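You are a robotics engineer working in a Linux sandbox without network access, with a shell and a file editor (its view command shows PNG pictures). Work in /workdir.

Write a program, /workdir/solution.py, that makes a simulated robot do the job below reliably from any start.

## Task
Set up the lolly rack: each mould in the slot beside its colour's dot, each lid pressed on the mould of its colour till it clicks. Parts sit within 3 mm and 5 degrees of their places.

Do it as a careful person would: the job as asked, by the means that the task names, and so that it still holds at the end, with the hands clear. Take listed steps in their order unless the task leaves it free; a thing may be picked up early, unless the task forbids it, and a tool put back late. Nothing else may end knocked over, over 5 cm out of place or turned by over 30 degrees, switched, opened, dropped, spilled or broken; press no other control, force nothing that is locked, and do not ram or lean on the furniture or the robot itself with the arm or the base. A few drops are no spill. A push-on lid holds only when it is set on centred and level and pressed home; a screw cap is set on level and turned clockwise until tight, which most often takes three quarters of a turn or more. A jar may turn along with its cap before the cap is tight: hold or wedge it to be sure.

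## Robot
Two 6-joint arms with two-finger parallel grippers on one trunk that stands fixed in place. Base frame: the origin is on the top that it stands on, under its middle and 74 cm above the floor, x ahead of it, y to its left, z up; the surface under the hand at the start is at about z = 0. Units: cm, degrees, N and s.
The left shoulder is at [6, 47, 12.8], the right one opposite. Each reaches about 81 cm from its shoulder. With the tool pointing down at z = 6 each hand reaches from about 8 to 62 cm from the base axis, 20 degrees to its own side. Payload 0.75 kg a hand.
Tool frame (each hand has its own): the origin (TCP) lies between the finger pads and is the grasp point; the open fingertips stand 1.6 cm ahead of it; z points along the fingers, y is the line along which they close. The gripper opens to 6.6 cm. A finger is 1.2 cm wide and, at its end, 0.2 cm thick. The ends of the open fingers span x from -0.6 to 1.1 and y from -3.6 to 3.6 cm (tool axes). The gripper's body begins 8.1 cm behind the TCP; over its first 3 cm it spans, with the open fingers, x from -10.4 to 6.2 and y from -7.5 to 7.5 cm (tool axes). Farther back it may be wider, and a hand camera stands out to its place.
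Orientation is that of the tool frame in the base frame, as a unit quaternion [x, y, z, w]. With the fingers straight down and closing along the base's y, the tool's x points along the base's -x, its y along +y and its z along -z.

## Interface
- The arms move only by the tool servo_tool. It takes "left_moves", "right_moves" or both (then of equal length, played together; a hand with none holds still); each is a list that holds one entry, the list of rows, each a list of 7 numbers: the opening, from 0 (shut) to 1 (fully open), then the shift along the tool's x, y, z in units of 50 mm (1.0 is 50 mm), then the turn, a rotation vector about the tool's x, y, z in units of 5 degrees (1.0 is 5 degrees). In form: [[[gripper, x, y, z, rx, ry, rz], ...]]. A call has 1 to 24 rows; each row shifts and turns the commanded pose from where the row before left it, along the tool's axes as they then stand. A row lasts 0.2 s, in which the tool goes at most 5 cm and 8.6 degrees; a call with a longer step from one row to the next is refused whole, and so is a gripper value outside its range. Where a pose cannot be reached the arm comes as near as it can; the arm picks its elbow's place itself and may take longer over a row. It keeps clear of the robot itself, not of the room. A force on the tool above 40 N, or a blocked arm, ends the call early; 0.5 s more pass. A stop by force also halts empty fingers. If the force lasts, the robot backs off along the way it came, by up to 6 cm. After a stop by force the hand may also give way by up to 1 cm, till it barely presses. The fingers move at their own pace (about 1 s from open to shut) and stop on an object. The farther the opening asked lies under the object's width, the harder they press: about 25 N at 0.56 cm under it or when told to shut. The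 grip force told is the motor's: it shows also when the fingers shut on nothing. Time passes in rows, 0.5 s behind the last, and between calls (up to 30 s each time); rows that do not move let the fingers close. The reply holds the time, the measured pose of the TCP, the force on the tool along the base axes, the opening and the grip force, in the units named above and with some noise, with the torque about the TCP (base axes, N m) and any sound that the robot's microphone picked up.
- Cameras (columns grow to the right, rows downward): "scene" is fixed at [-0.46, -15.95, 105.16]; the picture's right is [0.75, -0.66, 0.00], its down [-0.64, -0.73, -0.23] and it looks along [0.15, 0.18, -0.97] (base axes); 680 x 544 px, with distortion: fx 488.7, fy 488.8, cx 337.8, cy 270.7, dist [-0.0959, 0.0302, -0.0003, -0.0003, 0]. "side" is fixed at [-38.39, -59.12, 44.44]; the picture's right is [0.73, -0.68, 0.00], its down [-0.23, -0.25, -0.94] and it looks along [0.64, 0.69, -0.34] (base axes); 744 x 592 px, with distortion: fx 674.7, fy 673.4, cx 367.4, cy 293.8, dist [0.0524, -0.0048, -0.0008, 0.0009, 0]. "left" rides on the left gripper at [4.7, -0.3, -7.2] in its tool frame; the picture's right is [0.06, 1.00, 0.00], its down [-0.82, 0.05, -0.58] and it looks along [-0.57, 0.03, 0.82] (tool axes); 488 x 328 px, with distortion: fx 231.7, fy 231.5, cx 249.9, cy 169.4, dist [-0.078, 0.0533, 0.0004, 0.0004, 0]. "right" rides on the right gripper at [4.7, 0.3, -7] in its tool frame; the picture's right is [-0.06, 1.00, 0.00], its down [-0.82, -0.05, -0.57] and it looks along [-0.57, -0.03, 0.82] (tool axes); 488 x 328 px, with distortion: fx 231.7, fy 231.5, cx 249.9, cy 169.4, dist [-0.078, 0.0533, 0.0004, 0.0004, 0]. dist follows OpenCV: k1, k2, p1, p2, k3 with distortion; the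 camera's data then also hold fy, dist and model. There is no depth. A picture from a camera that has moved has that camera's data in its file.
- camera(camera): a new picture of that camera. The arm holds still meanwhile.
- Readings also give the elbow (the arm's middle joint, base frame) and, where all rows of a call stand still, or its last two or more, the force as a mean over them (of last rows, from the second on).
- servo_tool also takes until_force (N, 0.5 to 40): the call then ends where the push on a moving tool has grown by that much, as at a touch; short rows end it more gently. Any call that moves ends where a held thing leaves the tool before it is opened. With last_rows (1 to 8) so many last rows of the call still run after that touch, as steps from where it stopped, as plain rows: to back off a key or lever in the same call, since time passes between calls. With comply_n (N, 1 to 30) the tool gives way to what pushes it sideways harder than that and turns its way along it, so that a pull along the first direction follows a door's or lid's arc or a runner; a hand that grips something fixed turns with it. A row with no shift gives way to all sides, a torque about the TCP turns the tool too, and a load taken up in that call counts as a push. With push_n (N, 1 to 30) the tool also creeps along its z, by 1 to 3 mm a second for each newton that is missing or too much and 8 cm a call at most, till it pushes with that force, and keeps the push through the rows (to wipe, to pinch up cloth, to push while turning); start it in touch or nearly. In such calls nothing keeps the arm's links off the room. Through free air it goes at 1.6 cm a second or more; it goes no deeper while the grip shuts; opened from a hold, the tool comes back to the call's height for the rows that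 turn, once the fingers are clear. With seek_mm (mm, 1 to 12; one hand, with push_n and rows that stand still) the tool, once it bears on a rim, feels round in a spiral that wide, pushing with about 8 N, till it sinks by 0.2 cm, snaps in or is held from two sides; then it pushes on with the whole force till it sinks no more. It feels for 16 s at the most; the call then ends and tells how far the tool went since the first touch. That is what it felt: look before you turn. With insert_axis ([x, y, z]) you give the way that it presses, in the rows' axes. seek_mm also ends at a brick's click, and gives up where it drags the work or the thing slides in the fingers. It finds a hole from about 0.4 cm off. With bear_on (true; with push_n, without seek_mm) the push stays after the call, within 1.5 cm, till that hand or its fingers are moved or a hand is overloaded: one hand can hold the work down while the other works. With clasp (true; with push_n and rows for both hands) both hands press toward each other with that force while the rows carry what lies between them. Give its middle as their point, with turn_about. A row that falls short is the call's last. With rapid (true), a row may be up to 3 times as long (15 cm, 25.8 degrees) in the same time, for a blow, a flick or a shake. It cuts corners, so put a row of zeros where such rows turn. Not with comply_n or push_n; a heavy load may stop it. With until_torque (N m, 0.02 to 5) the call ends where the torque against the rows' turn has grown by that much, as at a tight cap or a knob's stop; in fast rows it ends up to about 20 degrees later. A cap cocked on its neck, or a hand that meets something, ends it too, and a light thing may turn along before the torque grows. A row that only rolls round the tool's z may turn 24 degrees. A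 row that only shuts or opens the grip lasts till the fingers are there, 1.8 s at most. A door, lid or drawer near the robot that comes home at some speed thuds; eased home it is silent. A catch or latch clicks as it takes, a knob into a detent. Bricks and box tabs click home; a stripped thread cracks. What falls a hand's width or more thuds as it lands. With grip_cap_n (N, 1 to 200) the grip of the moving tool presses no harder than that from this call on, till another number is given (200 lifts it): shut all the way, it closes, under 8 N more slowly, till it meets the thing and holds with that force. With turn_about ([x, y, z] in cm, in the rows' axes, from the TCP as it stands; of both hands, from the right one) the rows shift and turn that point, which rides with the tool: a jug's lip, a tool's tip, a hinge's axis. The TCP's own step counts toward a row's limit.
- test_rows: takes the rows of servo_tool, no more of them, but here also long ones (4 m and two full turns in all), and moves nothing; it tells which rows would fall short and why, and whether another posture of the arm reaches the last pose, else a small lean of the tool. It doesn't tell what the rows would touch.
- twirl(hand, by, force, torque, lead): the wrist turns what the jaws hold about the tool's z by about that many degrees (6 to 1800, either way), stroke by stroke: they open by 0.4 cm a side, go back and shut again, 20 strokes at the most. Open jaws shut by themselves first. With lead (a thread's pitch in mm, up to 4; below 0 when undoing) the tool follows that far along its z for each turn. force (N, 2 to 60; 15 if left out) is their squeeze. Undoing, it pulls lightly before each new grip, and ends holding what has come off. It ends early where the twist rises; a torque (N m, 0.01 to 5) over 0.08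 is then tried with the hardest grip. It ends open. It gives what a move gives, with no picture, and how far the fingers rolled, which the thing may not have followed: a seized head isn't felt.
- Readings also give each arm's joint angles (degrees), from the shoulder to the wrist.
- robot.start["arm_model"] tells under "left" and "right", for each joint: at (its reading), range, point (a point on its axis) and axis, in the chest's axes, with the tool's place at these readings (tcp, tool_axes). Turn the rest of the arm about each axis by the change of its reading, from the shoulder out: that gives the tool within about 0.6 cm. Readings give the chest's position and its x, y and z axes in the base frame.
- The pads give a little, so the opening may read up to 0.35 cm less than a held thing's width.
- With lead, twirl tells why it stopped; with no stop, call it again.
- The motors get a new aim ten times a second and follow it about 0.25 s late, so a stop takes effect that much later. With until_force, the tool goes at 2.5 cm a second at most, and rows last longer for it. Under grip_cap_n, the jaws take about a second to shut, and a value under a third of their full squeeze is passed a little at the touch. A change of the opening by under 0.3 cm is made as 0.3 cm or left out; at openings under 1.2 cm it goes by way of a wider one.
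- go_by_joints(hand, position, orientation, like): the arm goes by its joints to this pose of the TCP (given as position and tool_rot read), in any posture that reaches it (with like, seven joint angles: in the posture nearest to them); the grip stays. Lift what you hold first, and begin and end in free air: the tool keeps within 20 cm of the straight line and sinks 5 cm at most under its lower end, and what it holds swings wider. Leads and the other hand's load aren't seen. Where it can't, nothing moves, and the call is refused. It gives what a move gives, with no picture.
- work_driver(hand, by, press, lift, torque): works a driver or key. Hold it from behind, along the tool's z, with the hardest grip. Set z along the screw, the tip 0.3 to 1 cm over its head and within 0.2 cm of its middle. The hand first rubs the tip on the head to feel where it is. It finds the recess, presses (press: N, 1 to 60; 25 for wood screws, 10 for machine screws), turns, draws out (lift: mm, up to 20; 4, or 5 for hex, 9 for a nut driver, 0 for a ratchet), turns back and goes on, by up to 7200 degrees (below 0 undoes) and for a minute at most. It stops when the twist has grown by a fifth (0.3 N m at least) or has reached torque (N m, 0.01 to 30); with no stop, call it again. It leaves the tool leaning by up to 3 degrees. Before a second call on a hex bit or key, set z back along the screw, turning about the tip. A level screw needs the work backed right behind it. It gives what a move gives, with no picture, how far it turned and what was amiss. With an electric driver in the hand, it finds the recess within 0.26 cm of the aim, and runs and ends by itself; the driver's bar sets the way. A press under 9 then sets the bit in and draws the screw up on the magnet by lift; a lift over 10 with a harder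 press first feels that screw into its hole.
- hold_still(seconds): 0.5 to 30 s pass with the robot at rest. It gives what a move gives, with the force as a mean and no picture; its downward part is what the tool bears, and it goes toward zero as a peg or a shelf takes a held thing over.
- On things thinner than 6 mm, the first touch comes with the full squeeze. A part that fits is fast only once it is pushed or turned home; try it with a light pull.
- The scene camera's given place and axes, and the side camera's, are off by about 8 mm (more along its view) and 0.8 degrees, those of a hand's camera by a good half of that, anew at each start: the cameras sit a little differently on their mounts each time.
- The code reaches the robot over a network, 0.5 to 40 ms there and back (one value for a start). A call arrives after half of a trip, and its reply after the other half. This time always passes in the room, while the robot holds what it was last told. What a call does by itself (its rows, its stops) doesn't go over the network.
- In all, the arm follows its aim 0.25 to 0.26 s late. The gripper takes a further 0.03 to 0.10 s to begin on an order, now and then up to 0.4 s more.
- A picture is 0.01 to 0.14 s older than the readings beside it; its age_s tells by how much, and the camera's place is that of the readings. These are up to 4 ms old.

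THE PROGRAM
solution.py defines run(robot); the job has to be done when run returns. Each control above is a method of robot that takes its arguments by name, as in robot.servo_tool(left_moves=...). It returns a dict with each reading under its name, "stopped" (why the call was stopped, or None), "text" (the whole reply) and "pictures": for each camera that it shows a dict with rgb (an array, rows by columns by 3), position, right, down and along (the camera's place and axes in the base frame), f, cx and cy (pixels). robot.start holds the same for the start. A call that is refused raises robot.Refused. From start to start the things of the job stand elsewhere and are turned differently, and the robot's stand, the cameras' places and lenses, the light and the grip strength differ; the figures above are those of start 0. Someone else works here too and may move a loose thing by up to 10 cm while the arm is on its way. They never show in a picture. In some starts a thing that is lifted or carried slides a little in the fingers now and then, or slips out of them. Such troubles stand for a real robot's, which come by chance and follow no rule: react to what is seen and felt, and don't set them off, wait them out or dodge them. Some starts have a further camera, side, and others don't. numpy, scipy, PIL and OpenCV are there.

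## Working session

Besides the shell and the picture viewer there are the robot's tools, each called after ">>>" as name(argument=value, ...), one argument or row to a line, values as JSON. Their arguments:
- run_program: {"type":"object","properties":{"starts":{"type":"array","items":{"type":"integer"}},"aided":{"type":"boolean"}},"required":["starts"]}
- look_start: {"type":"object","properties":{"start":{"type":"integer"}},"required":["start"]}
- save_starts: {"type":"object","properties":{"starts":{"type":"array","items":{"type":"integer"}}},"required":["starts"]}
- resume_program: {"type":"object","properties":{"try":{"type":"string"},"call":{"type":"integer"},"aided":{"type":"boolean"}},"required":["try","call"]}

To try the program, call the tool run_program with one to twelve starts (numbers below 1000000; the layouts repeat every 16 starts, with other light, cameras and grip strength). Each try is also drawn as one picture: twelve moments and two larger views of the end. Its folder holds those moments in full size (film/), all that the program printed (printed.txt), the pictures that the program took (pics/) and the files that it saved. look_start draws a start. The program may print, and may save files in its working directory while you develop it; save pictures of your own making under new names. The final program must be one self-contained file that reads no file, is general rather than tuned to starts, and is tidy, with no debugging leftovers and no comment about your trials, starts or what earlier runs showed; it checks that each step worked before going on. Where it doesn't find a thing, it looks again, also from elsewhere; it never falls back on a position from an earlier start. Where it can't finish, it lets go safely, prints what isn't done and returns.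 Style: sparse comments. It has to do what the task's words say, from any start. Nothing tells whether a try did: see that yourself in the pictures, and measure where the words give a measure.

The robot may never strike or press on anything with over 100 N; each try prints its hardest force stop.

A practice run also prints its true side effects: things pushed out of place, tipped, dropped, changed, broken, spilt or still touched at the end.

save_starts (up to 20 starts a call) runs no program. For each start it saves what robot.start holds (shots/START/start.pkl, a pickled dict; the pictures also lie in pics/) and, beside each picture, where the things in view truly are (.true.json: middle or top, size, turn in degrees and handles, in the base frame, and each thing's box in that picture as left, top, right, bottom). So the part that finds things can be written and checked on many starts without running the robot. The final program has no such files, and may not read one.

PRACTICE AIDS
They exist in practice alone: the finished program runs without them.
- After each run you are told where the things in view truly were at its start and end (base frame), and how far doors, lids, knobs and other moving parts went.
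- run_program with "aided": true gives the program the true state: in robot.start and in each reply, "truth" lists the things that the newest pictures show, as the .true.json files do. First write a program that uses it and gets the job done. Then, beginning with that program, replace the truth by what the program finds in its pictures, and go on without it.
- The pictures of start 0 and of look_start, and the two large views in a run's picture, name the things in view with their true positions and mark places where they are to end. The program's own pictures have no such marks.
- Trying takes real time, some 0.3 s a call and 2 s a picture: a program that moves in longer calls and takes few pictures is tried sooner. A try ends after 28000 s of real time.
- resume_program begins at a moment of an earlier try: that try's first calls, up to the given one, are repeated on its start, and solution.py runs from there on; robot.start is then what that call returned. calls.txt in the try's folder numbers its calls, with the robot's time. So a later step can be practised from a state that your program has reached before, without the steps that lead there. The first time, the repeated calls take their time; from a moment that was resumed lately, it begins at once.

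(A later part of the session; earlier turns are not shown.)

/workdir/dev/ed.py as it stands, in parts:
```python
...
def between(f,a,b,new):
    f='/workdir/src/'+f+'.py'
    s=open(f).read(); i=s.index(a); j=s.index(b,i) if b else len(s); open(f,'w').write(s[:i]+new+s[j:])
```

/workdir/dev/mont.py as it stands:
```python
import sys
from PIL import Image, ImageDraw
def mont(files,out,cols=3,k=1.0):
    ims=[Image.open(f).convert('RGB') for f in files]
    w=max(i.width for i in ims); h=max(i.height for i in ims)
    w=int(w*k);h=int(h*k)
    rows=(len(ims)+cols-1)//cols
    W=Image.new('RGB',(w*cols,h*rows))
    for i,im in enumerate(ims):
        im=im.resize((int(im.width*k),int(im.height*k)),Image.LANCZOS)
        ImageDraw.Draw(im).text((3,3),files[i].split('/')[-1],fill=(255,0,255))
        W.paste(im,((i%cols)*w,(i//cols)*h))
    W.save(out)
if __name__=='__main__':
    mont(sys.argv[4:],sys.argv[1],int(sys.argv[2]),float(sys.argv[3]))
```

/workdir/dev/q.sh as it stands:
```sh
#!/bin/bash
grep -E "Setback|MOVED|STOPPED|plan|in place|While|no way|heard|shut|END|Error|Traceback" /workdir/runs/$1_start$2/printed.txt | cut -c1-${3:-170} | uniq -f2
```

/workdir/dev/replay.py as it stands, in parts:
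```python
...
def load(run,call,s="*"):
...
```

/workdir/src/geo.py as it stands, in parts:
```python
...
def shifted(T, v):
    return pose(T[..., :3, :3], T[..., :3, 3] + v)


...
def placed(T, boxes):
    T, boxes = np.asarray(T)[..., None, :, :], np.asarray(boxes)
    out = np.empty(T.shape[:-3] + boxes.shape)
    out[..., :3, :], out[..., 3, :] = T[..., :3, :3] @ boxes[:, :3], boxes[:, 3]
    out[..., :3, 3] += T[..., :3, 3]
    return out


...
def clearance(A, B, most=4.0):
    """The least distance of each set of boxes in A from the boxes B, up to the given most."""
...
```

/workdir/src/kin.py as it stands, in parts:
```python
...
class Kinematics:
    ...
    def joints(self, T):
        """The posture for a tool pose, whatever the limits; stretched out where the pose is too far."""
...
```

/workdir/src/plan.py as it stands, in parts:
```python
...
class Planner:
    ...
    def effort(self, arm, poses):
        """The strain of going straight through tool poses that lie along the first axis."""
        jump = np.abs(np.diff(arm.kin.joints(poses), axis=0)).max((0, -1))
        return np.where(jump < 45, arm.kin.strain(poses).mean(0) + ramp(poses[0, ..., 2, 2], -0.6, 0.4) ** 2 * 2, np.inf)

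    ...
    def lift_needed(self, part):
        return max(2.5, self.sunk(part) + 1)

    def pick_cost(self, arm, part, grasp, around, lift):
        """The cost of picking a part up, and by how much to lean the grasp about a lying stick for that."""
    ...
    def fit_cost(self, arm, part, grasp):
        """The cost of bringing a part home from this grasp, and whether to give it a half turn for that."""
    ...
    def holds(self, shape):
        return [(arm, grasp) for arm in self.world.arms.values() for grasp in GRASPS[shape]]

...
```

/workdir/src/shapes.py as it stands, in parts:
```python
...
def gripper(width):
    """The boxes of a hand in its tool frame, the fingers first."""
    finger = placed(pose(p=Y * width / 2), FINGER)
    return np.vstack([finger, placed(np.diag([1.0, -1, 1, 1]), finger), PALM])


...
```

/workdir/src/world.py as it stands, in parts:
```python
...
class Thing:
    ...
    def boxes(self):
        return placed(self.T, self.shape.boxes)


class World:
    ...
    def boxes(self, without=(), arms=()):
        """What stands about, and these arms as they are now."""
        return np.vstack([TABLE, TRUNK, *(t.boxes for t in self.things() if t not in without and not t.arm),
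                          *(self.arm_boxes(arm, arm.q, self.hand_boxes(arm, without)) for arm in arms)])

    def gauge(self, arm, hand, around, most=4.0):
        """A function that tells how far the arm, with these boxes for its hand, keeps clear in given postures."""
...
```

```bash
cd /workdir; ls runs/016_start12/ov | tail -3; ls runs/016_start4/ov | tail -14;  python3 dev/mont.py dev/a.png 2 1 runs/016_start12/ov/619_scene.jpg runs/016_start4/ov/624_scene.jpg runs/016_start4/ov/585_right.jpg runs/016_start4/ov/599_right.jpg 2>&1 | tail -2; cat src/find.py
```

```text
613_scene.jpg
616_scene.jpg
619_scene.jpg
577_left.jpg
582_scene.jpg
585_right.jpg
591_scene.jpg
594_scene.jpg
597_scene.jpg
599_right.jpg
606_scene.jpg
609_scene.jpg
612_scene.jpg
615_scene.jpg
618_scene.jpg
621_scene.jpg
624_scene.jpg
from plan import *


def probes(loop, spacing, depth):
    """Pairs of points along a flat closed line, so deep inside and outside of it."""
    normal = unit(np.cross(loop[1] - loop[0], loop[2] - loop[1]))
    pairs = []
    for a, b in zip(loop, np.roll(loop, -1, 0)):
        count, inward = max(1, round(norm(b - a) / spacing)), depth * np.cross(normal, unit(b - a))
        pairs += [(p + inward, p - inward) for p in a + np.outer(np.arange(0.5, count) / count, b - a)]
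    return np.array(pairs)


def sweep(view, image, pairs, cap, centre, half, step, yaws):
    """The place and heading at which the image best falls from the first to the second point of all pairs."""
    pad = math.ceil(norm(pairs[..., :2]).max() / step) + 1
    xs, ys = (c + step * np.arange(-round(h / step) - pad, round(h / step) + pad + 1) for c, h in zip(centre, half))
    heights, maps = np.round(pairs[..., 2], 1), {}
    for z in np.unique(heights):
        pts = np.stack(np.meshgrid(xs, ys, z, indexing="ij"), -1)[:, :, 0]
        uv = view.project(pts)
        maps[z] = np.where(view.within(uv) & (view.local(pts)[..., 2] > 1), sample(image, uv), np.nan)
    rows, columns, best = len(xs) - 2 * pad, len(ys) - 2 * pad, (-math.inf, None)
    for yaw in yaws:
        score = np.zeros((rows, columns), np.float32)
        for cells, zs in zip(np.rint(pairs @ turn(Z, yaw).T / step).astype(int) + pad, heights):
            high, low = (maps[z][i:i + rows, j:j + columns] for (i, j, _), z in zip(cells, zs))
            score += cv2.patchNaNs(np.clip(high - low, -cap / 2, cap), 0)
        i, j = np.unravel_index(np.argmax(score), score.shape)
        if score[i, j] > best[0]:
            best = score[i, j], flat(xs[i + pad], ys[j + pad], yaw)
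    return best[1], best[0] / (cap * len(pairs))


SLOTS = [ring(*SLOT_HALF, RACK_TOP) + (sx * SLOT[0], sy * SLOT[1], 0) for sx, sy in QUADRANTS]
SPOTS = [ring(DOT_RADIUS, DOT_RADIUS, RACK_TOP) + (sx * DOT[0], sy * DOT[1], 0) for sx, sy in QUADRANTS]
PROBES = {RACK: np.vstack([probes(ring(10.5, 6.5, RACK_TOP), 2.6, 0.5)] + [probes(loop, 2.4, 0.5)[:, ::-1] for loop in SLOTS]
                          + [probes(loop, 2, 0.55)[:, ::-1] for loop in SPOTS]),
          HOLDER: np.vstack([probes(ring(11.8, 4, z), 2.2, 0.8) for z in (0, HOLDER_TOP)]),
          LEAFLET: probes(PAGE, 4, 0.9)}
WORK_AREA = (30, 0), (28, 62)
SEEN = 0.55


class Finder:
    """Finds the things in pictures and keeps the world up to date."""

    def __init__(self, world):
        self.world = world

    def look(self, name):
        link, calibration = self.world.link, self.world.calibration
        view = View(name, link.call("camera", camera=name)["pictures"][name])
        view.T = calibration.camera(view)
        if name in HANDS:
            link.tools[name] = view.given @ inv(calibration.mounts[name])
        return view

    def screen(self, view, *things):
        """Tells the view what may hide these things."""
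        view.blockers = np.delete(self.world.boxes(things, self.world.arms.values()), np.s_[1:1 + len(TRUNK)], 0)

    def search_fixture(self, view, thing):
        """Searches the table for the rack, the holder or the leaflet."""
        if thing.shape is LEAFLET:
            T, score = sweep(view, view.white, PROBES[LEAFLET], 0.5, (52, 0), (20, 40), 1.0, range(-36, 37, 3))
        elif thing.shape is RACK:
            T, score = sweep(view, view.white, PROBES[RACK], 0.35, (27, 0), (22, 36), 0.5, range(0, 180, 4))
        else:
            T, score = sweep(view, view.tint("wood"), PROBES[HOLDER], 1.0, *WORK_AREA, 0.8, range(0, 180, 6))
        T = shifted(T, -thing.shape.vertices[:, 2].min() * Z)
        self.screen(view, thing, *(p for p in self.world.parts if p.home))
        fit = Fit([view], thing.shape, thing.colour, T, spread((1, 1, 0.05), (0.1, 0.1, 4)), reaches(view, T, 1.0))
        return fit.T if score > 0.17 and fit.share > 0.3 else None

    def see_fixture(self, view, thing, within):
        """Corrects the place of the holder or the leaflet; tells whether it is about where it was."""
        self.screen(view, thing)
        fit = Fit([view], thing.shape, thing.colour, thing.T, spread((within, within, 0.1), (0.3, 0.3, 2 * within)),
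                  reaches(view, pose(p=thing.middle), 2 * within))
        if fit.share > 0.45 and fit.matched > 15:
            thing.T = fit.T
        return thing.T is fit.T

    def see_rack(self, view, least=12):
        """Fits the rack where it is expected and calibrates by it; tells whether that worked."""
        world, calibration = self.world, self.world.calibration
        T, _, doubt = calibration.expect(view)
        kept, world.rack.T, doubt = world.rack.T, T, doubt + spread(0.2, 0.4)
        self.screen(view, world.rack)
        within = math.sqrt(doubt.diagonal()[:3].max())
        world.rack.T = slid(view, RACK, None, T, 3 * within + 0.5)
        self.screen(view, world.rack)
        fit = Fit([view], RACK, None, world.rack.T, doubt, reaches(view, T, 0.4 + 0.3 * within), T)
        if fit.share < 0.55 or fit.matched < (least if within < 0.7 else 30) or not calibration.see_rack(view, fit):
            world.rack.T = kept
            return False
        seen, view.T = inv(view.T) @ fit.T, calibration.camera(view)
        world.rack.T, world.rack.unseen = view.T @ seen, 0
        return True

    def find_rack(self, view):
        """Looks for the rack where it was, and failing that everywhere."""
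        world = self.world
        if world.rack.T is not None and self.see_rack(view):
            return True
        T = self.search_fixture(view, world.rack)
        if T is None:
            return False
        if world.rack.T is not None and gap(T, world.rack.T)[1] > 90:
            T = T @ HALF_TURN
        world.rack.T, world.dots = T, self.read_dots(view, T) or world.dots
        world.calibration.set_rack(T, 3.0)
        return self.see_rack(view)

    def read_dots(self, view, T):
        """Which colour lies in which quadrant of the rack at T, if the picture leaves no doubt."""
        pts = [apply(T, ring(0.3, 0.3, 0) + (sx * DOT[0], sy * DOT[1], 0)) for sx, sy in QUADRANTS]
        seen = np.array([[sample(view.tint(c), view.project(p), 0).mean() for p in pts] for c in COLOURS])
        scores = sorted((seen[range(4), order].sum(), order) for order in itertools.permutations(range(4)))
        if scores[-1][0] - scores[-2][0] > 0.6:
            return {c: QUADRANTS[k] for c, k in zip(COLOURS, scores[-1][1])}
        return None

    def blobs(self, view, part):
        """Labels the patches of the part's colour, less its dot, a twin of known place and its sheen on the fingers."""
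        world, twin = self.world, self.world.twin(part)
        mask = view.tint(part.colour) > 0.5
        if world.dots and world.rack.T is not None:
            sx, sy = world.dots[part.colour]
            mask &= ~view.mask([apply(world.rack.T, ring(1.2, 1.2, 0, 1.2) + (sx * DOT[0], sy * DOT[1], 0))])
        if twin.T is not None:
            mask &= ~view.mask(twin.shape.at(twin.T), 2)
        if view.name in HANDS:
            arm = world.arms[view.name]
            mask &= ~view.mask([corners(B) for B in placed(arm.T, arm.fingers[:2 * len(FINGER)])], 2)
        joined = cv2.dilate(cv2.morphologyEx(mask.astype(np.uint8), cv2.MORPH_OPEN, np.ones((2, 2))), np.ones((5, 5)))
        return cv2.connectedComponents(joined)[1] * mask

    def quality(self, view, part, fit, labels):
        """From 0 to 1, how well the fitted part explains the picture."""
        shape = part.looks
        pts = apply(fit.T, shape.points)
        shown = view.shows(pts)
        telling = shown & ((shape.points[:, 2] > -COLLAR) | (not view.glare))
        if telling.mean() < 0.12 or fit.matched < 6:
            return 0.0
        covered = sample(view.tint(part.colour, True), view.project(pts[telling])).mean()
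        own = view.mask(shape.at(fit.T), 2)
        patches = np.isin(labels, np.setdiff1d(labels[view.mask(shape.at(fit.T))], 0))
        explained = ((patches & own).sum() + 10) / (patches.sum() + 10)
        return float(covered * explained ** 2 * fit.share ** 0.5 * (0.7 + 0.3 * shown.mean()))

    def plausible(self, shape, T, support):
        """Whether a part could rest there."""
        for fixture in (self.world.rack, self.world.holder, self.world.leaflet):
            if fixture.T is None:
                if fixture.shape is support:
                    return False
            elif fixture.shape is support:
                if (np.abs(apply(inv(fixture.T), T[:3, 3]))[:2] > fixture.shape.boxes[0, 3, :2] + (support is HOLDER) * 2.5 - 1).any():
                    return False
            elif clearance(placed(T, shape.boxes), fixture.boxes) < -1.5:
                return False
        return (np.abs(T[:2, 3] - WORK_AREA[0]) < np.add(WORK_AREA[1], 10)).all()

    def guesses(self, view, shape, patch):
        """Resting poses whose silhouettes best overlap a patch, the best first."""
        centre = np.argwhere(patch).mean(0)[::-1]
        zoom = min(1.0, 4.5 / view.scale(view.on_plane(centre, 4)))
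        side, slack = 90, 12
        target = cv2.warpAffine(cv2.blur(patch.astype(np.float32), (round(1 / zoom),) * 2),
                                np.c_[zoom * np.eye(2), side / 2 + slack - zoom * centre], (side + 2 * slack,) * 2)
        found = []
        for rest, support, likelihood in RESTS[shape]:
            height, options = apply(rest, shape.middle)[2], []
            for yaw in range(0, 180 if abs(rest[2, 2]) > 0.9 else 360, 15):
                T = flat(0, 0, yaw) @ rest
                T = shifted(T, view.on_plane(centre, height) - apply(T, shape.middle))
                model = fill(np.zeros((side, side), np.float32), [(view.project(p) - centre) * zoom + side / 2 for p in shape.at(T)])
                _, overlap, _, at = cv2.minMaxLoc(cv2.matchTemplate(target, model, cv2.TM_CCORR))
                T = shifted(T, view.on_plane(centre + np.subtract(at, slack) / zoom, height) - view.on_plane(centre, height))
                options.append((likelihood * overlap / (model.sum() + target.sum() - overlap + 1e-6), yaw, T, support, likelihood))
            options.sort(key=lambda option: -option[0])
            unlike = [o for o in options if abs((o[1] - options[0][1] + 180) % 360 - 180) > 40]
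            found += [o for o in (options[0], unlike[0]) if self.plausible(shape, o[2], o[3])]
        return [o[2:] for o in sorted(found, key=lambda option: -option[0]) if o[0] > 0.2]

    def candidates(self, view, part, near=None):
        """For each patch of its colour, the best fit of the part and its quality."""
        self.screen(view, part)
        labels, leaflet, found = self.blobs(view, part), self.world.leaflet, []
        page = view.mask([] if leaflet.T is None else [apply(leaflet.T, PAGE)])
        for label in np.argsort(-np.bincount(labels.ravel()))[:40]:
            patch = labels == label
            if not label or not patch.any():
                continue
            place = view.on_plane(np.argwhere(patch).mean(0)[::-1], 4)
            if not 1.5 < patch.sum() / view.scale(place) ** 2 < 130 or page[patch].mean() > (0.85 if near is None else 0.98) \
                    or (near is not None and norm(place - near) > 18):
                continue
            options = []
            for T, support, likelihood in self.guesses(view, part.shape, patch)[:4]:
                fit = Fit([view], part.shape, part.colour, T, spread((1, 1, 0.25), (3, 3, 12)), reaches(view, T, 0.8))
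                if self.plausible(part.shape, fit.T, support):
                    options.append((likelihood * self.quality(view, part, fit, labels), label, fit.T))
            found += sorted(options, key=lambda option: -option[0])[:1]
        return sorted(found, key=lambda option: -option[0])

    def follow(self, view, part, prior, within, starts=None):
        """The quality and the pose of the best fit of a part that has moved by so many cm at most."""
        self.screen(view, part)
        labels, shape, options = self.blobs(view, part), part.looks, []
        for T in starts or [part.T]:
            T = slid(view, shape, part.colour, T, within) if within else T
            fit = Fit([view], shape, part.colour, T, prior, reaches(view, T, 0.25 if part.arm else 0.5), part.T)
            options.append((self.quality(view, part, fit, labels), fit.T))
        return max(options, key=lambda option: option[0])

    def locate(self, view, part):
        """Finds a loose part in a close picture, also if it has been moved; gives the quality."""
        options = [(quality, T) for quality, _, T in self.candidates(view, part, None if part.T is None else part.middle)]
        if part.T is not None:
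            options.append(self.follow(view, part, spread((1, 1, 0.25), (3, 3, 8)), 2.5))
        quality, T = max(options, key=lambda option: option[0], default=(0, None))
        if quality > 0.3:
            kept, part.T = part.T, T
            freer = self.follow(view, part, spread((1, 1, 0.6), 12), 0)
            quality, T = freer if freer[0] > quality + 0.06 else (quality, T)
            part.T = T if quality > SEEN else kept
        return quality

    def refresh_around(self, view, part):
        """Corrects the places of the part's neighbours."""
        world = self.world
        for thing in world.things():
            if thing is part or thing.arm or thing.home or clearance(thing.boxes, part.boxes, 12) >= 12:
                continue
            if thing in (world.holder, world.leaflet):
                self.see_fixture(view, thing, 0.5)
            elif thing is world.rack:
                self.see_rack(view)
            else:
                quality, T = self.follow(view, thing, spread((0.7, 0.7, 0.2), (2, 2, 5)), 1.5)
                thing.T = T if quality > SEEN else thing.T

    def see_held(self, view, arm):
        """Measures how the part sits in the fingers, where it can only slide and pivot between the pads."""
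        part, tool, pad = arm.part, arm.T, PAD * X + 0.5 * Z
        view.glare = any(clearance(part.boxes, t.boxes, 12) < 12 for t in self.world.things() if t.shape in (RACK, LEAFLET))
        closing = arm.grip[:3, 0 if arm.grasp.across else 1]
        square = pose(rot(np.cross(closing, Y) * np.sign(closing[1])), pad) @ shifted(arm.grip, -pad)
        square[1, 3], play, last = 0, 4 if part.shape is LID and not arm.grasp.head else 1.2, arm.grip
        axes = tool[:3, :3], tool[:3, :3] @ (square[:3, 3] - pad)
        arm.grip = square
        firm = view.glare and part.shape is LID and arm.grasp.head  # its stick, which shows a pivot, is hard to see there
        quality, T = self.follow(view, part, spread((0.3, 0.15, 0.3), (play, 0.1 if firm else 4, play), *axes), 0, [tool @ last])
        if quality < (0.62 if firm else 0.76):
            starts = [tool @ pose(turn(Y, angle), pad + slide * Z) @ shifted(square, -pad)
                      for angle in (0, -6, 6, -13, 13, -25, 25, -42, 42, -65, 65, -90, 90) for slide in (0, 0.7)]
            loose = self.follow(view, part, spread((1.0, 0.15, 1.0), (play, 40, play), *axes), 1.0, starts)
            quality, T = loose if loose[0] > quality + (0.1 if firm else 0.03) else (quality, T)
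        arm.hold(part, inv(tool) @ T if quality > 0.4 else last)
        return quality

    def covers(self, view, part):
        """How much of what should be seen of a part has its colour; 1 if too little of it can be seen to tell."""
        self.screen(view, part)
        pts = apply(part.T, part.shape.points)
        pts = pts[view.shows(pts) & (pts[:, 2] > RACK_TOP)]
        return sample(view.tint(part.colour, True), view.project(pts)).mean() if len(pts) > 5 else 1.0

    def survey(self):
        """Brings all places up to date from the scene camera."""
        world, view = self.world, self.look("scene")
        if self.find_rack(view):
            for part in world.parts:
                part.home = part.home and self.covers(view, part) > 0.2
        for thing in (world.leaflet, world.holder):
            if thing.T is None or not self.see_fixture(view, thing, 0.5):
                T = self.search_fixture(view, thing)
                thing.T = thing.T if T is None else T
        for colour in COLOURS:
            self.survey_colour(view, [p for p in (world.moulds[colour], world.lids[colour]) if not p.arm and not p.home])
        for part in world.parts if world.dots else ():
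            if part.T is not None and not part.arm and not part.home and (part.shape is MOULD or part.clicked):
                part.home = part.shape.apart(part.T, world.seat(part.colour)) < 1.5
        return view

    def survey_colour(self, view, parts):
        """Shares the patches of one colour out between its loose parts."""
        before = {part: part.T for part in parts}
        for part in parts:
            part.T = None
        while parts:
            options = [(quality, T, part) for part in parts for quality, _, T in self.candidates(view, part)]
            for part in parts:
                if before[part] is not None:
                    part.T = before[part]
                    quality, T = self.follow(view, part, spread((0.7, 0.7, 0.1), (1, 1, 3)), 1.5)
                    options.append((quality + 0.15 * (quality > 0.2), T, part))
                    part.T = None
            quality, T, part = max(options, key=lambda option: option[0], default=(0, None, None))
            if quality < 0.25:
                break
            part.T = T
            parts.remove(part)
```

View /workdir/dev/a.png

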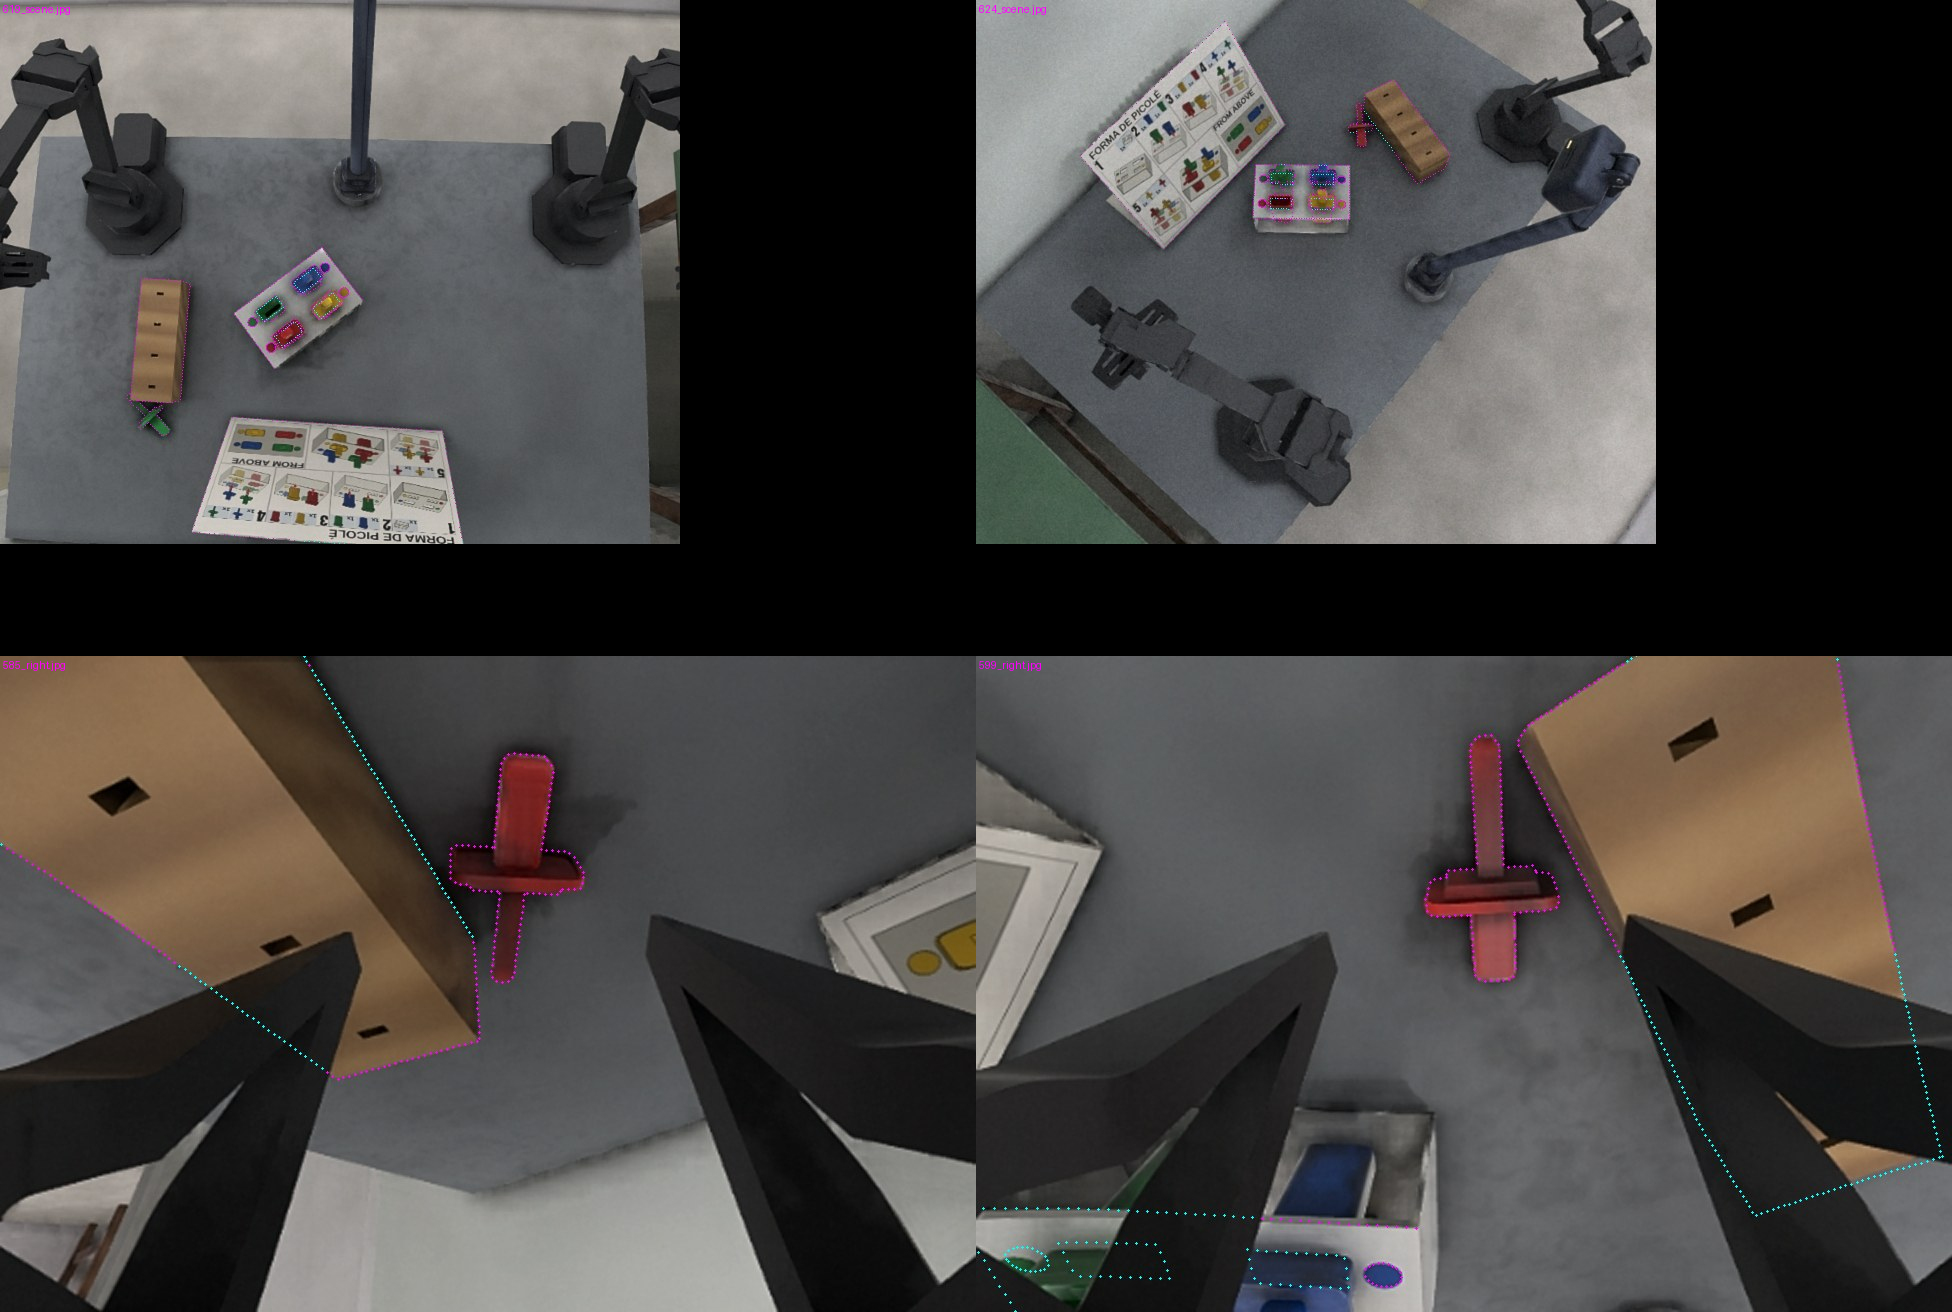

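```bash
cd /workdir/dev; cat > pl3.py <<'E'
from replay import *
def gname(g): return '%s%s%d'%('H' if g.head else 'T','x' if g.across else 'y',g.pitch)
def why(J,W,p):
    P=J.planner; holds=P.holds(p.shape); around,lift=W.boxes([p]),P.lift_needed(p)
    print(p,p.middle,between(p.T[:3,2],Z),'lift',lift)
    print(' fits',[(a.hand[0],gname(g),round(c,1)) for a,g in holds if (c:=P.fit_cost(a,p,g)[0])<1e9])
    print(' picks',[(a.hand[0],gname(g),round(c,1)) for a,g in holds if (c:=P.pick_cost(a,p,g,around,lift)[0])<1e9])
    for a,g in holds:
        way=p.T@g.way_in
        if way[0,2,2]>-0.4 or a.hand=='left': continue
        up=np.array([shifted(way[0], d * lift * Z) for d in (0.5, 1)])
        e=P.effort(a,np.vstack([way[::-1],up]))
        b=placed(way,gripper(g.opening))
        print('   ',gname(g),'effort %.1f'%e,'table %.2f'%clearance(b,TABLE).min(),'others %.2f'%clearance(b,around[1:]).min(),'gauge %.2f'%W.gauge(a,gripper(g.opening),around,1.5)(a.kin.joints(way)).min())
if __name__=='__main__':
  for s,c,col in ((12,619,'green'),(4,624,'red'),(4,606,'red')):
    J,W,v=load(16,c,s); why(J,W,W.lids[col])
E
python3 pl3.py; grep -n "survey" ../runs/016_start12/printed.txt | sed -n '1,4p;$p'
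```

```text
green lid [ 48.55 -41.34   1.64] 102.88161527875596 lift 2.5
 fits [('l', 'Hy-45', np.float64(4.9)), ('l', 'Hy-45', np.float64(4.9)), ('r', 'Hy-45', np.float64(4.3)), ('r', 'Hy-36', np.float64(2.8)), ('r', 'Hy-28', np.float64(1.7)), ('r', 'Hy-21', np.float64(1.0)), ('r', 'Hy-14', np.float64(0.5)), ('r', 'Hy-7', np.float64(0.2)), ('r', 'Hy0', np.float64(0.1)), ('r', 'Hy7', np.float64(0.2)), ('r', 'Hy14', np.float64(0.6)), ('r', 'Hy21', np.float64(1.1)), ('r', 'Hy28', np.float64(1.9)), ('r', 'Hy36', np.float64(3.0)), ('r', 'Hy45', np.float64(4.6)), ('r', 'Hx-45', np.float64(5.6)), ('r', 'Hx-36', np.float64(3.7)), ('r', 'Hx-28', np.float64(2.6)), ('r', 'Hx-21', np.float64(1.5)), ('r', 'Hx-14', np.float64(0.9)), ('r', 'Hx-7', np.float64(0.6)), ('r', 'Hx0', np.float64(0.5)), ('r', 'Hx7', np.float64(0.6)), ('r', 'Hx14', np.float64(0.9)), ('r', 'Hx21', np.float64(1.4)), ('r', 'Hx28', np.float64(2.2)), ('r', 'Hx36', np.float64(3.3)), ('r', 'Hx45', np.float64(5.3)), ('r', 'Hy-45', np.float64(4.3)), ('r', 'Hy-36', np.float64(2.8)), ('r', 'Hy-28', np.float64(1.7)), ('r', 'Hy-21', np.float64(1.0)), ('r', 'Hy-14', np.float64(0.5)), ('r', 'Hy-7', np.float64(0.2)), ('r', 'Hy0', np.float64(0.1)), ('r', 'Hy7', np.float64(0.2)), ('r', 'Hy14', np.float64(0.6)), ('r', 'Hy21', np.float64(1.1)), ('r', 'Hy28', np.float64(1.9)), ('r', 'Hy36', np.float64(3.0)), ('r', 'Hy45', np.float64(4.6)), ('r', 'Hx-45', np.float64(5.6)), ('r', 'Hx-36', np.float64(3.7)), ('r', 'Hx-28', np.float64(2.6)), ('r', 'Hx-21', np.float64(1.5)), ('r', 'Hx-14', np.float64(0.9)), ('r', 'Hx-7', np.float64(0.6)), ('r', 'Hx0', np.float64(0.5)), ('r', 'Hx7', np.float64(0.6)), ('r', 'Hx14', np.float64(0.9)), ('r', 'Hx21', np.float64(1.4)), ('r', 'Hx28', np.float64(2.2)), ('r', 'Hx36', np.float64(3.3)), ('r', 'Hx45',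 np.float64(5.3))]
 picks []
    Hx-90 effort 0.5 table 0.06 others 0.67 gauge 0.06
    Hx-75 effort 0.5 table -0.05 others 1.52 gauge -2.91
    Hx-60 effort inf table -0.09 others -3.31 gauge -5.86
    Hx-45 effort inf table -0.33 others -5.84 gauge -5.89
    Hx45 effort inf table -4.11 others -5.87 gauge -5.84
    Hx60 effort inf table -0.06 others -3.31 gauge -3.31
    Hx75 effort 0.0 table -0.02 others -1.59 gauge -1.59
    Hx90 effort 0.0 table 0.07 others 0.70 gauge 0.07
    Hx105 effort 0.0 table 0.17 others -0.24 gauge -0.24
    Tx-160 effort 0.6 table -2.47 others -1.63 gauge -2.47
    Tx-140 effort 0.4 table 1.00 others -1.97 gauge -1.97
    Tx-120 effort 0.3 table 1.01 others -2.28 gauge -2.28
    Tx-105 effort 0.4 table 1.13 others -2.28 gauge -2.28
    Tx-90 effort 0.4 table 1.03 others -2.28 gauge -2.28
    Tx-75 effort 0.5 table 0.96 others -2.20 gauge -2.20
    Tx-60 effort 0.5 table 1.00 others -1.85 gauge -4.55
    Tx75 effort 0.0 table 0.99 others -2.08 gauge -2.08
    Tx90 effort 0.0 table 1.04 others -2.18 gauge -2.18
    Tx105 effort 0.0 table 1.13 others -2.28 gauge -2.28
    Tx120 effort 0.1 table 1.00 others -2.28 gauge -2.28
    Tx140 effort 0.4 table 0.97 others -2.28 gauge -2.28
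    Tx160 effort 1.0 table 1.11 others -1.69 gauge -1.69
red lid [ 35.55 -20.98   1.36] 97.99802876951522 lift 2.5
 fits [('l', 'Hy-45', np.float64(4.4)), ('l', 'Hy-36', np.float64(2.9)), ('l', 'Hy-28', np.float64(1.8)), ('l', 'Hy-21', np.float64(1.1)), ('l', 'Hy-14', np.float64(0.6)), ('l', 'Hy-7', np.float64(0.3)), ('l', 'Hy0', np.float64(0.2)), ('l', 'Hy7', np.float64(0.3)), ('l', 'Hy14', np.float64(0.6)), ('l', 'Hy21', np.float64(1.1)), ('l', 'Hy28', np.float64(1.9)), ('l', 'Hy36', np.float64(3.0)), ('l', 'Hy45', np.float64(4.6)), ('l', 'Hx-14', np.float64(2.1)), ('l', 'Hx-7', np.float64(0.7)), ('l', 'Hx0', np.float64(0.5)), ('l', 'Hx7', np.float64(0.6)), ('l', 'Hx14', np.float64(0.9)), ('l', 'Hx21', np.float64(1.4)), ('l', 'Hx28', np.float64(2.1)), ('l', 'Hx36', np.float64(3.4)), ('l', 'Hy-45', np.float64(4.4)), ('l', 'Hy-36', np.float64(2.9)), ('l', 'Hy-28', np.float64(1.8)), ('l', 'Hy-21', np.float64(1.1)), ('l', 'Hy-14', np.float64(0.6)), ('l', 'Hy-7', np.float64(0.3)), ('l', 'Hy0', np.float64(0.2)), ('l', 'Hy7', np.float64(0.3)), ('l', 'Hy14', np.float64(0.6)), ('l', 'Hy21', np.float64(1.1)), ('l', 'Hy28', np.float64(1.9)), ('l', 'Hy36', np.float64(3.0)), ('l', 'Hy45', np.float64(4.6)), ('l', 'Hx-14', np.float64(2.1)), ('l', 'Hx-7', np.float64(0.7)), ('l', 'Hx0', np.float64(0.5)), ('l', 'Hx7', np.float64(0.6)), ('l', 'Hx14', np.float64(0.9)), ('l', 'Hx21', np.float64(1.4)), ('l', 'Hx28', np.float64(2.1)), ('l', 'Hx36', np.float64(3.4)), ('r', 'Hy-45', np.float64(4.6)), ('r', 'Hy-36', np.float64(3.2)), ('r', 'Hy-28', np.float64(3.5)), ('r', 'Hy28', np.float64(4.2)), ('r', 'Hy36', np.float64(3.8)), ('r', 'Hy-45', np.float64(4.6)), ('r', 'Hy-36', np.float64(3.2)), ('r', 'Hy-28', np.float64(3.5)), ('r', 'Hy28', np.float64(4.2)), ('r', 'Hy36', np.float64(3.8))]
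 picks []
    Hx-90 effort 0.2 table 0.08 others -0.04 gauge -0.04
    Hx-75 effort 0.3 table -0.05 others 0.61 gauge -0.05
    Hx-60 effort 0.4 table -0.11 others 0.79 gauge -0.11
    Hx-45 effort 0.5 table -0.41 others -1.32 gauge -1.32
    Hx-36 effort 0.6 table -0.80 others -2.23 gauge -2.23
    Hx36 effort 0.2 table -5.18 others -2.51 gauge -5.18
    Hx45 effort 0.2 table -2.88 others -1.70 gauge -2.88
    Hx60 effort 0.1 table -0.08 others 0.57 gauge -0.08
    Hx75 effort 0.1 table -0.03 others 0.63 gauge -0.03
    Hx90 effort 0.1 table 0.08 others -0.02 gauge -0.02
    Hx105 effort 0.2 table 0.09 others -0.68 gauge -0.68
    Tx-160 effort 0.2 table -4.27 others -1.91 gauge -4.27
    Tx-140 effort 0.1 table 0.45 others -2.36 gauge -2.36
    Tx-120 effort 0.1 table 0.42 others -2.59 gauge -2.59
    Tx-105 effort 0.1 table 0.51 others -2.21 gauge -2.21
    Tx-90 effort 0.2 table 0.49 others -2.16 gauge -2.16
    Tx-75 effort 0.3 table 0.40 others -1.99 gauge -1.99
    Tx-60 effort 0.4 table 0.40 others -1.53 gauge -1.53
    Tx75 effort 0.1 table 0.42 others -1.64 gauge -1.64
    Tx90 effort 0.2 table 0.50 others -2.03 gauge -2.03
    Tx105 effort 0.2 table 0.50 others -2.11 gauge -2.11
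    Tx120 effort 0.3 table 0.41 others -2.59 gauge -2.59
    Tx140 effort 0.5 table 0.42 others -2.59 gauge -2.59
    Tx160 effort 0.6 table 0.10 others -1.91 gauge -1.91
red lid [ 35.64 -20.86   1.43] 100.99696176266181 lift 2.5
 fits [('l', 'Hy-45', np.float64(4.4)), ('l', 'Hy-36', np.float64(2.9)), ('l', 'Hy-28', np.float64(1.8)), ('l', 'Hy-21', np.float64(1.1)), ('l', 'Hy-14', np.float64(0.6)), ('l', 'Hy-7', np.float64(0.3)), ('l', 'Hy0', np.float64(0.2)), ('l', 'Hy7', np.float64(0.4)), ('l', 'Hy14', np.float64(0.6)), ('l', 'Hy21', np.float64(1.1)), ('l', 'Hy28', np.float64(1.9)), ('l', 'Hy36', np.float64(3.0)), ('l', 'Hy45', np.float64(4.6)), ('l', 'Hx-14', np.float64(2.7)), ('l', 'Hx-7', np.float64(0.7)), ('l', 'Hx0', np.float64(0.5)), ('l', 'Hx7', np.float64(0.6)), ('l', 'Hx14', np.float64(0.9)), ('l', 'Hx21', np.float64(1.4)), ('l', 'Hx28', np.float64(2.1)), ('l', 'Hx36', np.float64(3.3)), ('l', 'Hy-45', np.float64(4.4)), ('l', 'Hy-36', np.float64(2.9)), ('l', 'Hy-28', np.float64(1.8)), ('l', 'Hy-21', np.float64(1.1)), ('l', 'Hy-14', np.float64(0.6)), ('l', 'Hy-7', np.float64(0.3)), ('l', 'Hy0', np.float64(0.2)), ('l', 'Hy7', np.float64(0.4)), ('l', 'Hy14', np.float64(0.6)), ('l', 'Hy21', np.float64(1.1)), ('l', 'Hy28', np.float64(1.9)), ('l', 'Hy36', np.float64(3.0)), ('l', 'Hy45', np.float64(4.6)), ('l', 'Hx-14', np.float64(2.7)), ('l', 'Hx-7', np.float64(0.7)), ('l', 'Hx0', np.float64(0.5)), ('l', 'Hx7', np.float64(0.6)), ('l', 'Hx14', np.float64(0.9)), ('l', 'Hx21', np.float64(1.4)), ('l', 'Hx28', np.float64(2.1)), ('l', 'Hx36', np.float64(3.3)), ('r', 'Hy-45', np.float64(4.6)), ('r', 'Hy-36', np.float64(3.2)), ('r', 'Hy-28', np.float64(3.3)), ('r', 'Hy28', np.float64(3.8)), ('r', 'Hy36', np.float64(3.7)), ('r', 'Hy-45', np.float64(4.6)), ('r', 'Hy-36', np.float64(3.2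)), ('r', 'Hy-28', np.float64(3.3)), ('r', 'Hy28', np.float64(3.8)), ('r', 'Hy36', np.float64(3.7))]
 picks []
    Hx-90 effort 0.2 table -0.03 others 0.10 gauge -0.03
    Hx-75 effort 0.4 table -0.15 others 0.75 gauge -0.15
    Hx-60 effort 0.5 table -0.20 others 0.38 gauge -0.20
    Hx-45 effort 0.6 table -0.46 others -2.06 gauge -2.06
    Hx-36 effort 0.7 table -1.38 others -2.81 gauge -2.81
    Hx36 effort 0.3 table -5.99 others -3.06 gauge -5.99
    Hx45 effort 0.2 table -3.74 others -2.39 gauge -3.74
    Hx60 effort 0.2 table -0.17 others 0.36 gauge -0.17
    Hx75 effort 0.1 table -0.13 others 0.77 gauge -0.13
    Hx90 effort 0.1 table -0.02 others 0.12 gauge -0.02
    Hx105 effort 0.2 table 0.04 others -0.51 gauge -0.51
    Tx-160 effort 0.2 table -3.27 others -1.84 gauge -3.27
    Tx-140 effort 0.1 table 0.69 others -2.51 gauge -2.51
    Tx-120 effort 0.1 table 0.69 others -2.48 gauge -2.48
    Tx-105 effort 0.1 table 0.79 others -1.89 gauge -1.89
    Tx-90 effort 0.2 table 0.72 others -2.04 gauge -2.04
    Tx-75 effort 0.3 table 0.65 others -1.81 gauge -1.81
    Tx-60 effort 0.5 table 0.67 others -1.36 gauge -1.36
    Tx75 effort 0.2 table 0.67 others -1.49 gauge -1.49
    Tx90 effort 0.2 table 0.73 others -1.88 gauge -1.88
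    Tx105 effort 0.2 table 0.79 others -1.83 gauge -1.83
    Tx120 effort 0.3 table 0.67 others -2.44 gauge -2.44
    Tx140 effort 0.4 table 0.66 others -2.51 gauge -2.51
    Tx160 effort 0.6 table 0.81 others -1.90 gauge -1.90
2:[7 8s] survey bm:19,38/0 gm:30,24/4 ym:22,10/4 rm:50,24/1 bl:31,-44/102 gl:49,-39/102 yl:17,-29/104 rl:? 
17:[36 76s] survey bm:20,35/0 gm:30,22/4 ym:22,8/4 rm:51,21/1 bl:31,-47/102 gl:49,-41/102 yl:17,-32/104 rl:? 
46:[81 153s] survey gm:30,22/0 ym:22,8/4 rm:51,21/1 bl:31,-47/102 gl:49,-41/102 yl:17,-32/104 rl:? 
108:[164 286s] survey ym:22,8/3 rm:51,21/1 bl:31,-47/102 gl:49,-41/102 yl:17,-32/103 rl:? 
467:[619 929s] survey gl:49,-41/102 
```

```bash
cd /workdir; grep -h -E "plan.*lid (pick . H.-?(60|75|90|105)|hand over . T)" runs/01[4-6]*/printed.txt | head; for s in 21 22 24; do echo == $s; grep -E "Setback|no way|While|STOPPED|MOVED" runs/016_start$s/printed.txt | cut -c1-150; done
```

```text
[379 587s] plan green lid hand over R Ty90 > hand over L Hy7 > fit
[186 321s] plan blue lid hand over L Tx75 > hand over R Hx14 > fit
[231 398s] plan blue lid hand over L Tx75 > hand over R Hx14 > fit
[306 514s] plan green lid pick R Hx90 > hand over L Ty90 > hand over R Hx14 > fit
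[309 520s] plan green lid pick R Hx90 > hand over L Ty90 > hand over R Hx14 > fit
[323 536s] plan green lid pick R Hx90 > hand over L Ty90 > hand over R Hx14 > fit
[326 542s] plan green lid pick R Hx90 > hand over L Ty90 > hand over R Hx14 > fit
[341 560s] plan green lid pick R Hx90 > hand over L Ty90 > hand over R Hx14 > fit
[344 565s] plan green lid pick R Hx90 > hand over L Ty90 > hand over R Hx14 > fit
[458 732s] plan green lid pick R Hx90 > hand over L Ty90 > hand over R Hx21 > fit
== 21
Setback with the green mould: it does not line up with its seat.
Setback with the green mould: it does not line up with its seat.
Setback with the red lid: something is in the fingers' way.
Setback with the red lid: something is in the fingers' way.
Setback with the red lid: something is in the fingers' way.
Setback with the red lid: something is in the fingers' way.
Setback with the red lid: something is in the fingers' way.
[644 923s]    !!MOVED leaflet [52.8, -7.4, 13.3] -> [53.7, -7.3, 13.3] -91.0 0
== 22
[425 664s]    !!MOVED lid holder [27.8, -28.7, 3.4] -> [27.2, -28.9, 3.4] -79.0 0
Setback with the yellow lid: it does not go home.
Setback with the red lid: it does not go home.
== 24
Setback with the green mould: it does not line up with its seat.
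Setback with the green lid: the rack is not where it was.
Setback with the green lid: the rack is not where it was.
Setback with the green lid: the rack is not where it was.
```

```bash
cd /workdir; dev/q.sh 016 21 | grep -n -E "green mould|red lid|MOVED" | head -50; grep -l "pick R Hx90" runs/01[4-6]*/printed.txt
```

```text
5:[75 138s] plan green mould pick R Hy14 > fit
6:[78 149s] plan green mould pick R Hy7 > fit
8:[99 172s] plan green mould fit
9:Setback with the green mould: it does not line up with its seat.
10:[134 214s] plan green mould fit
11:Setback with the green mould: it does not line up with its seat.
12:[185 280s] plan green mould fit
13:The green mould is in place.
46:[554 805s] plan red lid pick R Tx-105 > hand over L Hy28 > fit
47:Setback with the red lid: something is in the fingers' way.
48:[569 825s] plan red lid pick R Tx-90 > hand over L Hy28 > fit
49:[572 831s] plan red lid pick R Tx-105 > hand over L Hy28 > fit
50:Setback with the red lid: something is in the fingers' way.
51:[584 846s] plan red lid pick R Tx-90 > hand over L Hy28 > fit
52:[587 851s] plan red lid pick R Tx-105 > hand over L Hy28 > fit
53:Setback with the red lid: something is in the fingers' way.
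54:[599 865s] plan red lid pick R Tx-90 > hand over L Hy28 > fit
55:[602 870s] plan red lid pick R Tx-105 > hand over L Hy28 > fit
56:Setback with the red lid: something is in the fingers' way.
57:[614 885s] plan red lid pick R Tx-90 > hand over L Hy28 > fit
58:[617 890s] plan red lid pick R Tx-105 > hand over L Hy28 > fit
59:Setback with the red lid: something is in the fingers' way.
60:[629 905s] plan red lid pick R Tx-90 > hand over L Hy28 > fit
61:[632 910s] plan red lid pick R Tx-105 > hand over L Hy28 > fit
62:[644 923s]    !!MOVED leaflet [52.8, -7.4, 13.3] -> [53.7, -7.3, 13.3] -91.0 0
64:[659 940s] plan red lid hand over L Hy28 > fit
66:[681 977s] plan red lid fit
68:The red lid is in place.
runs/015_start10/printed.txt
runs/016_start15/printed.txt
runs/016_start4/printed.txt
```

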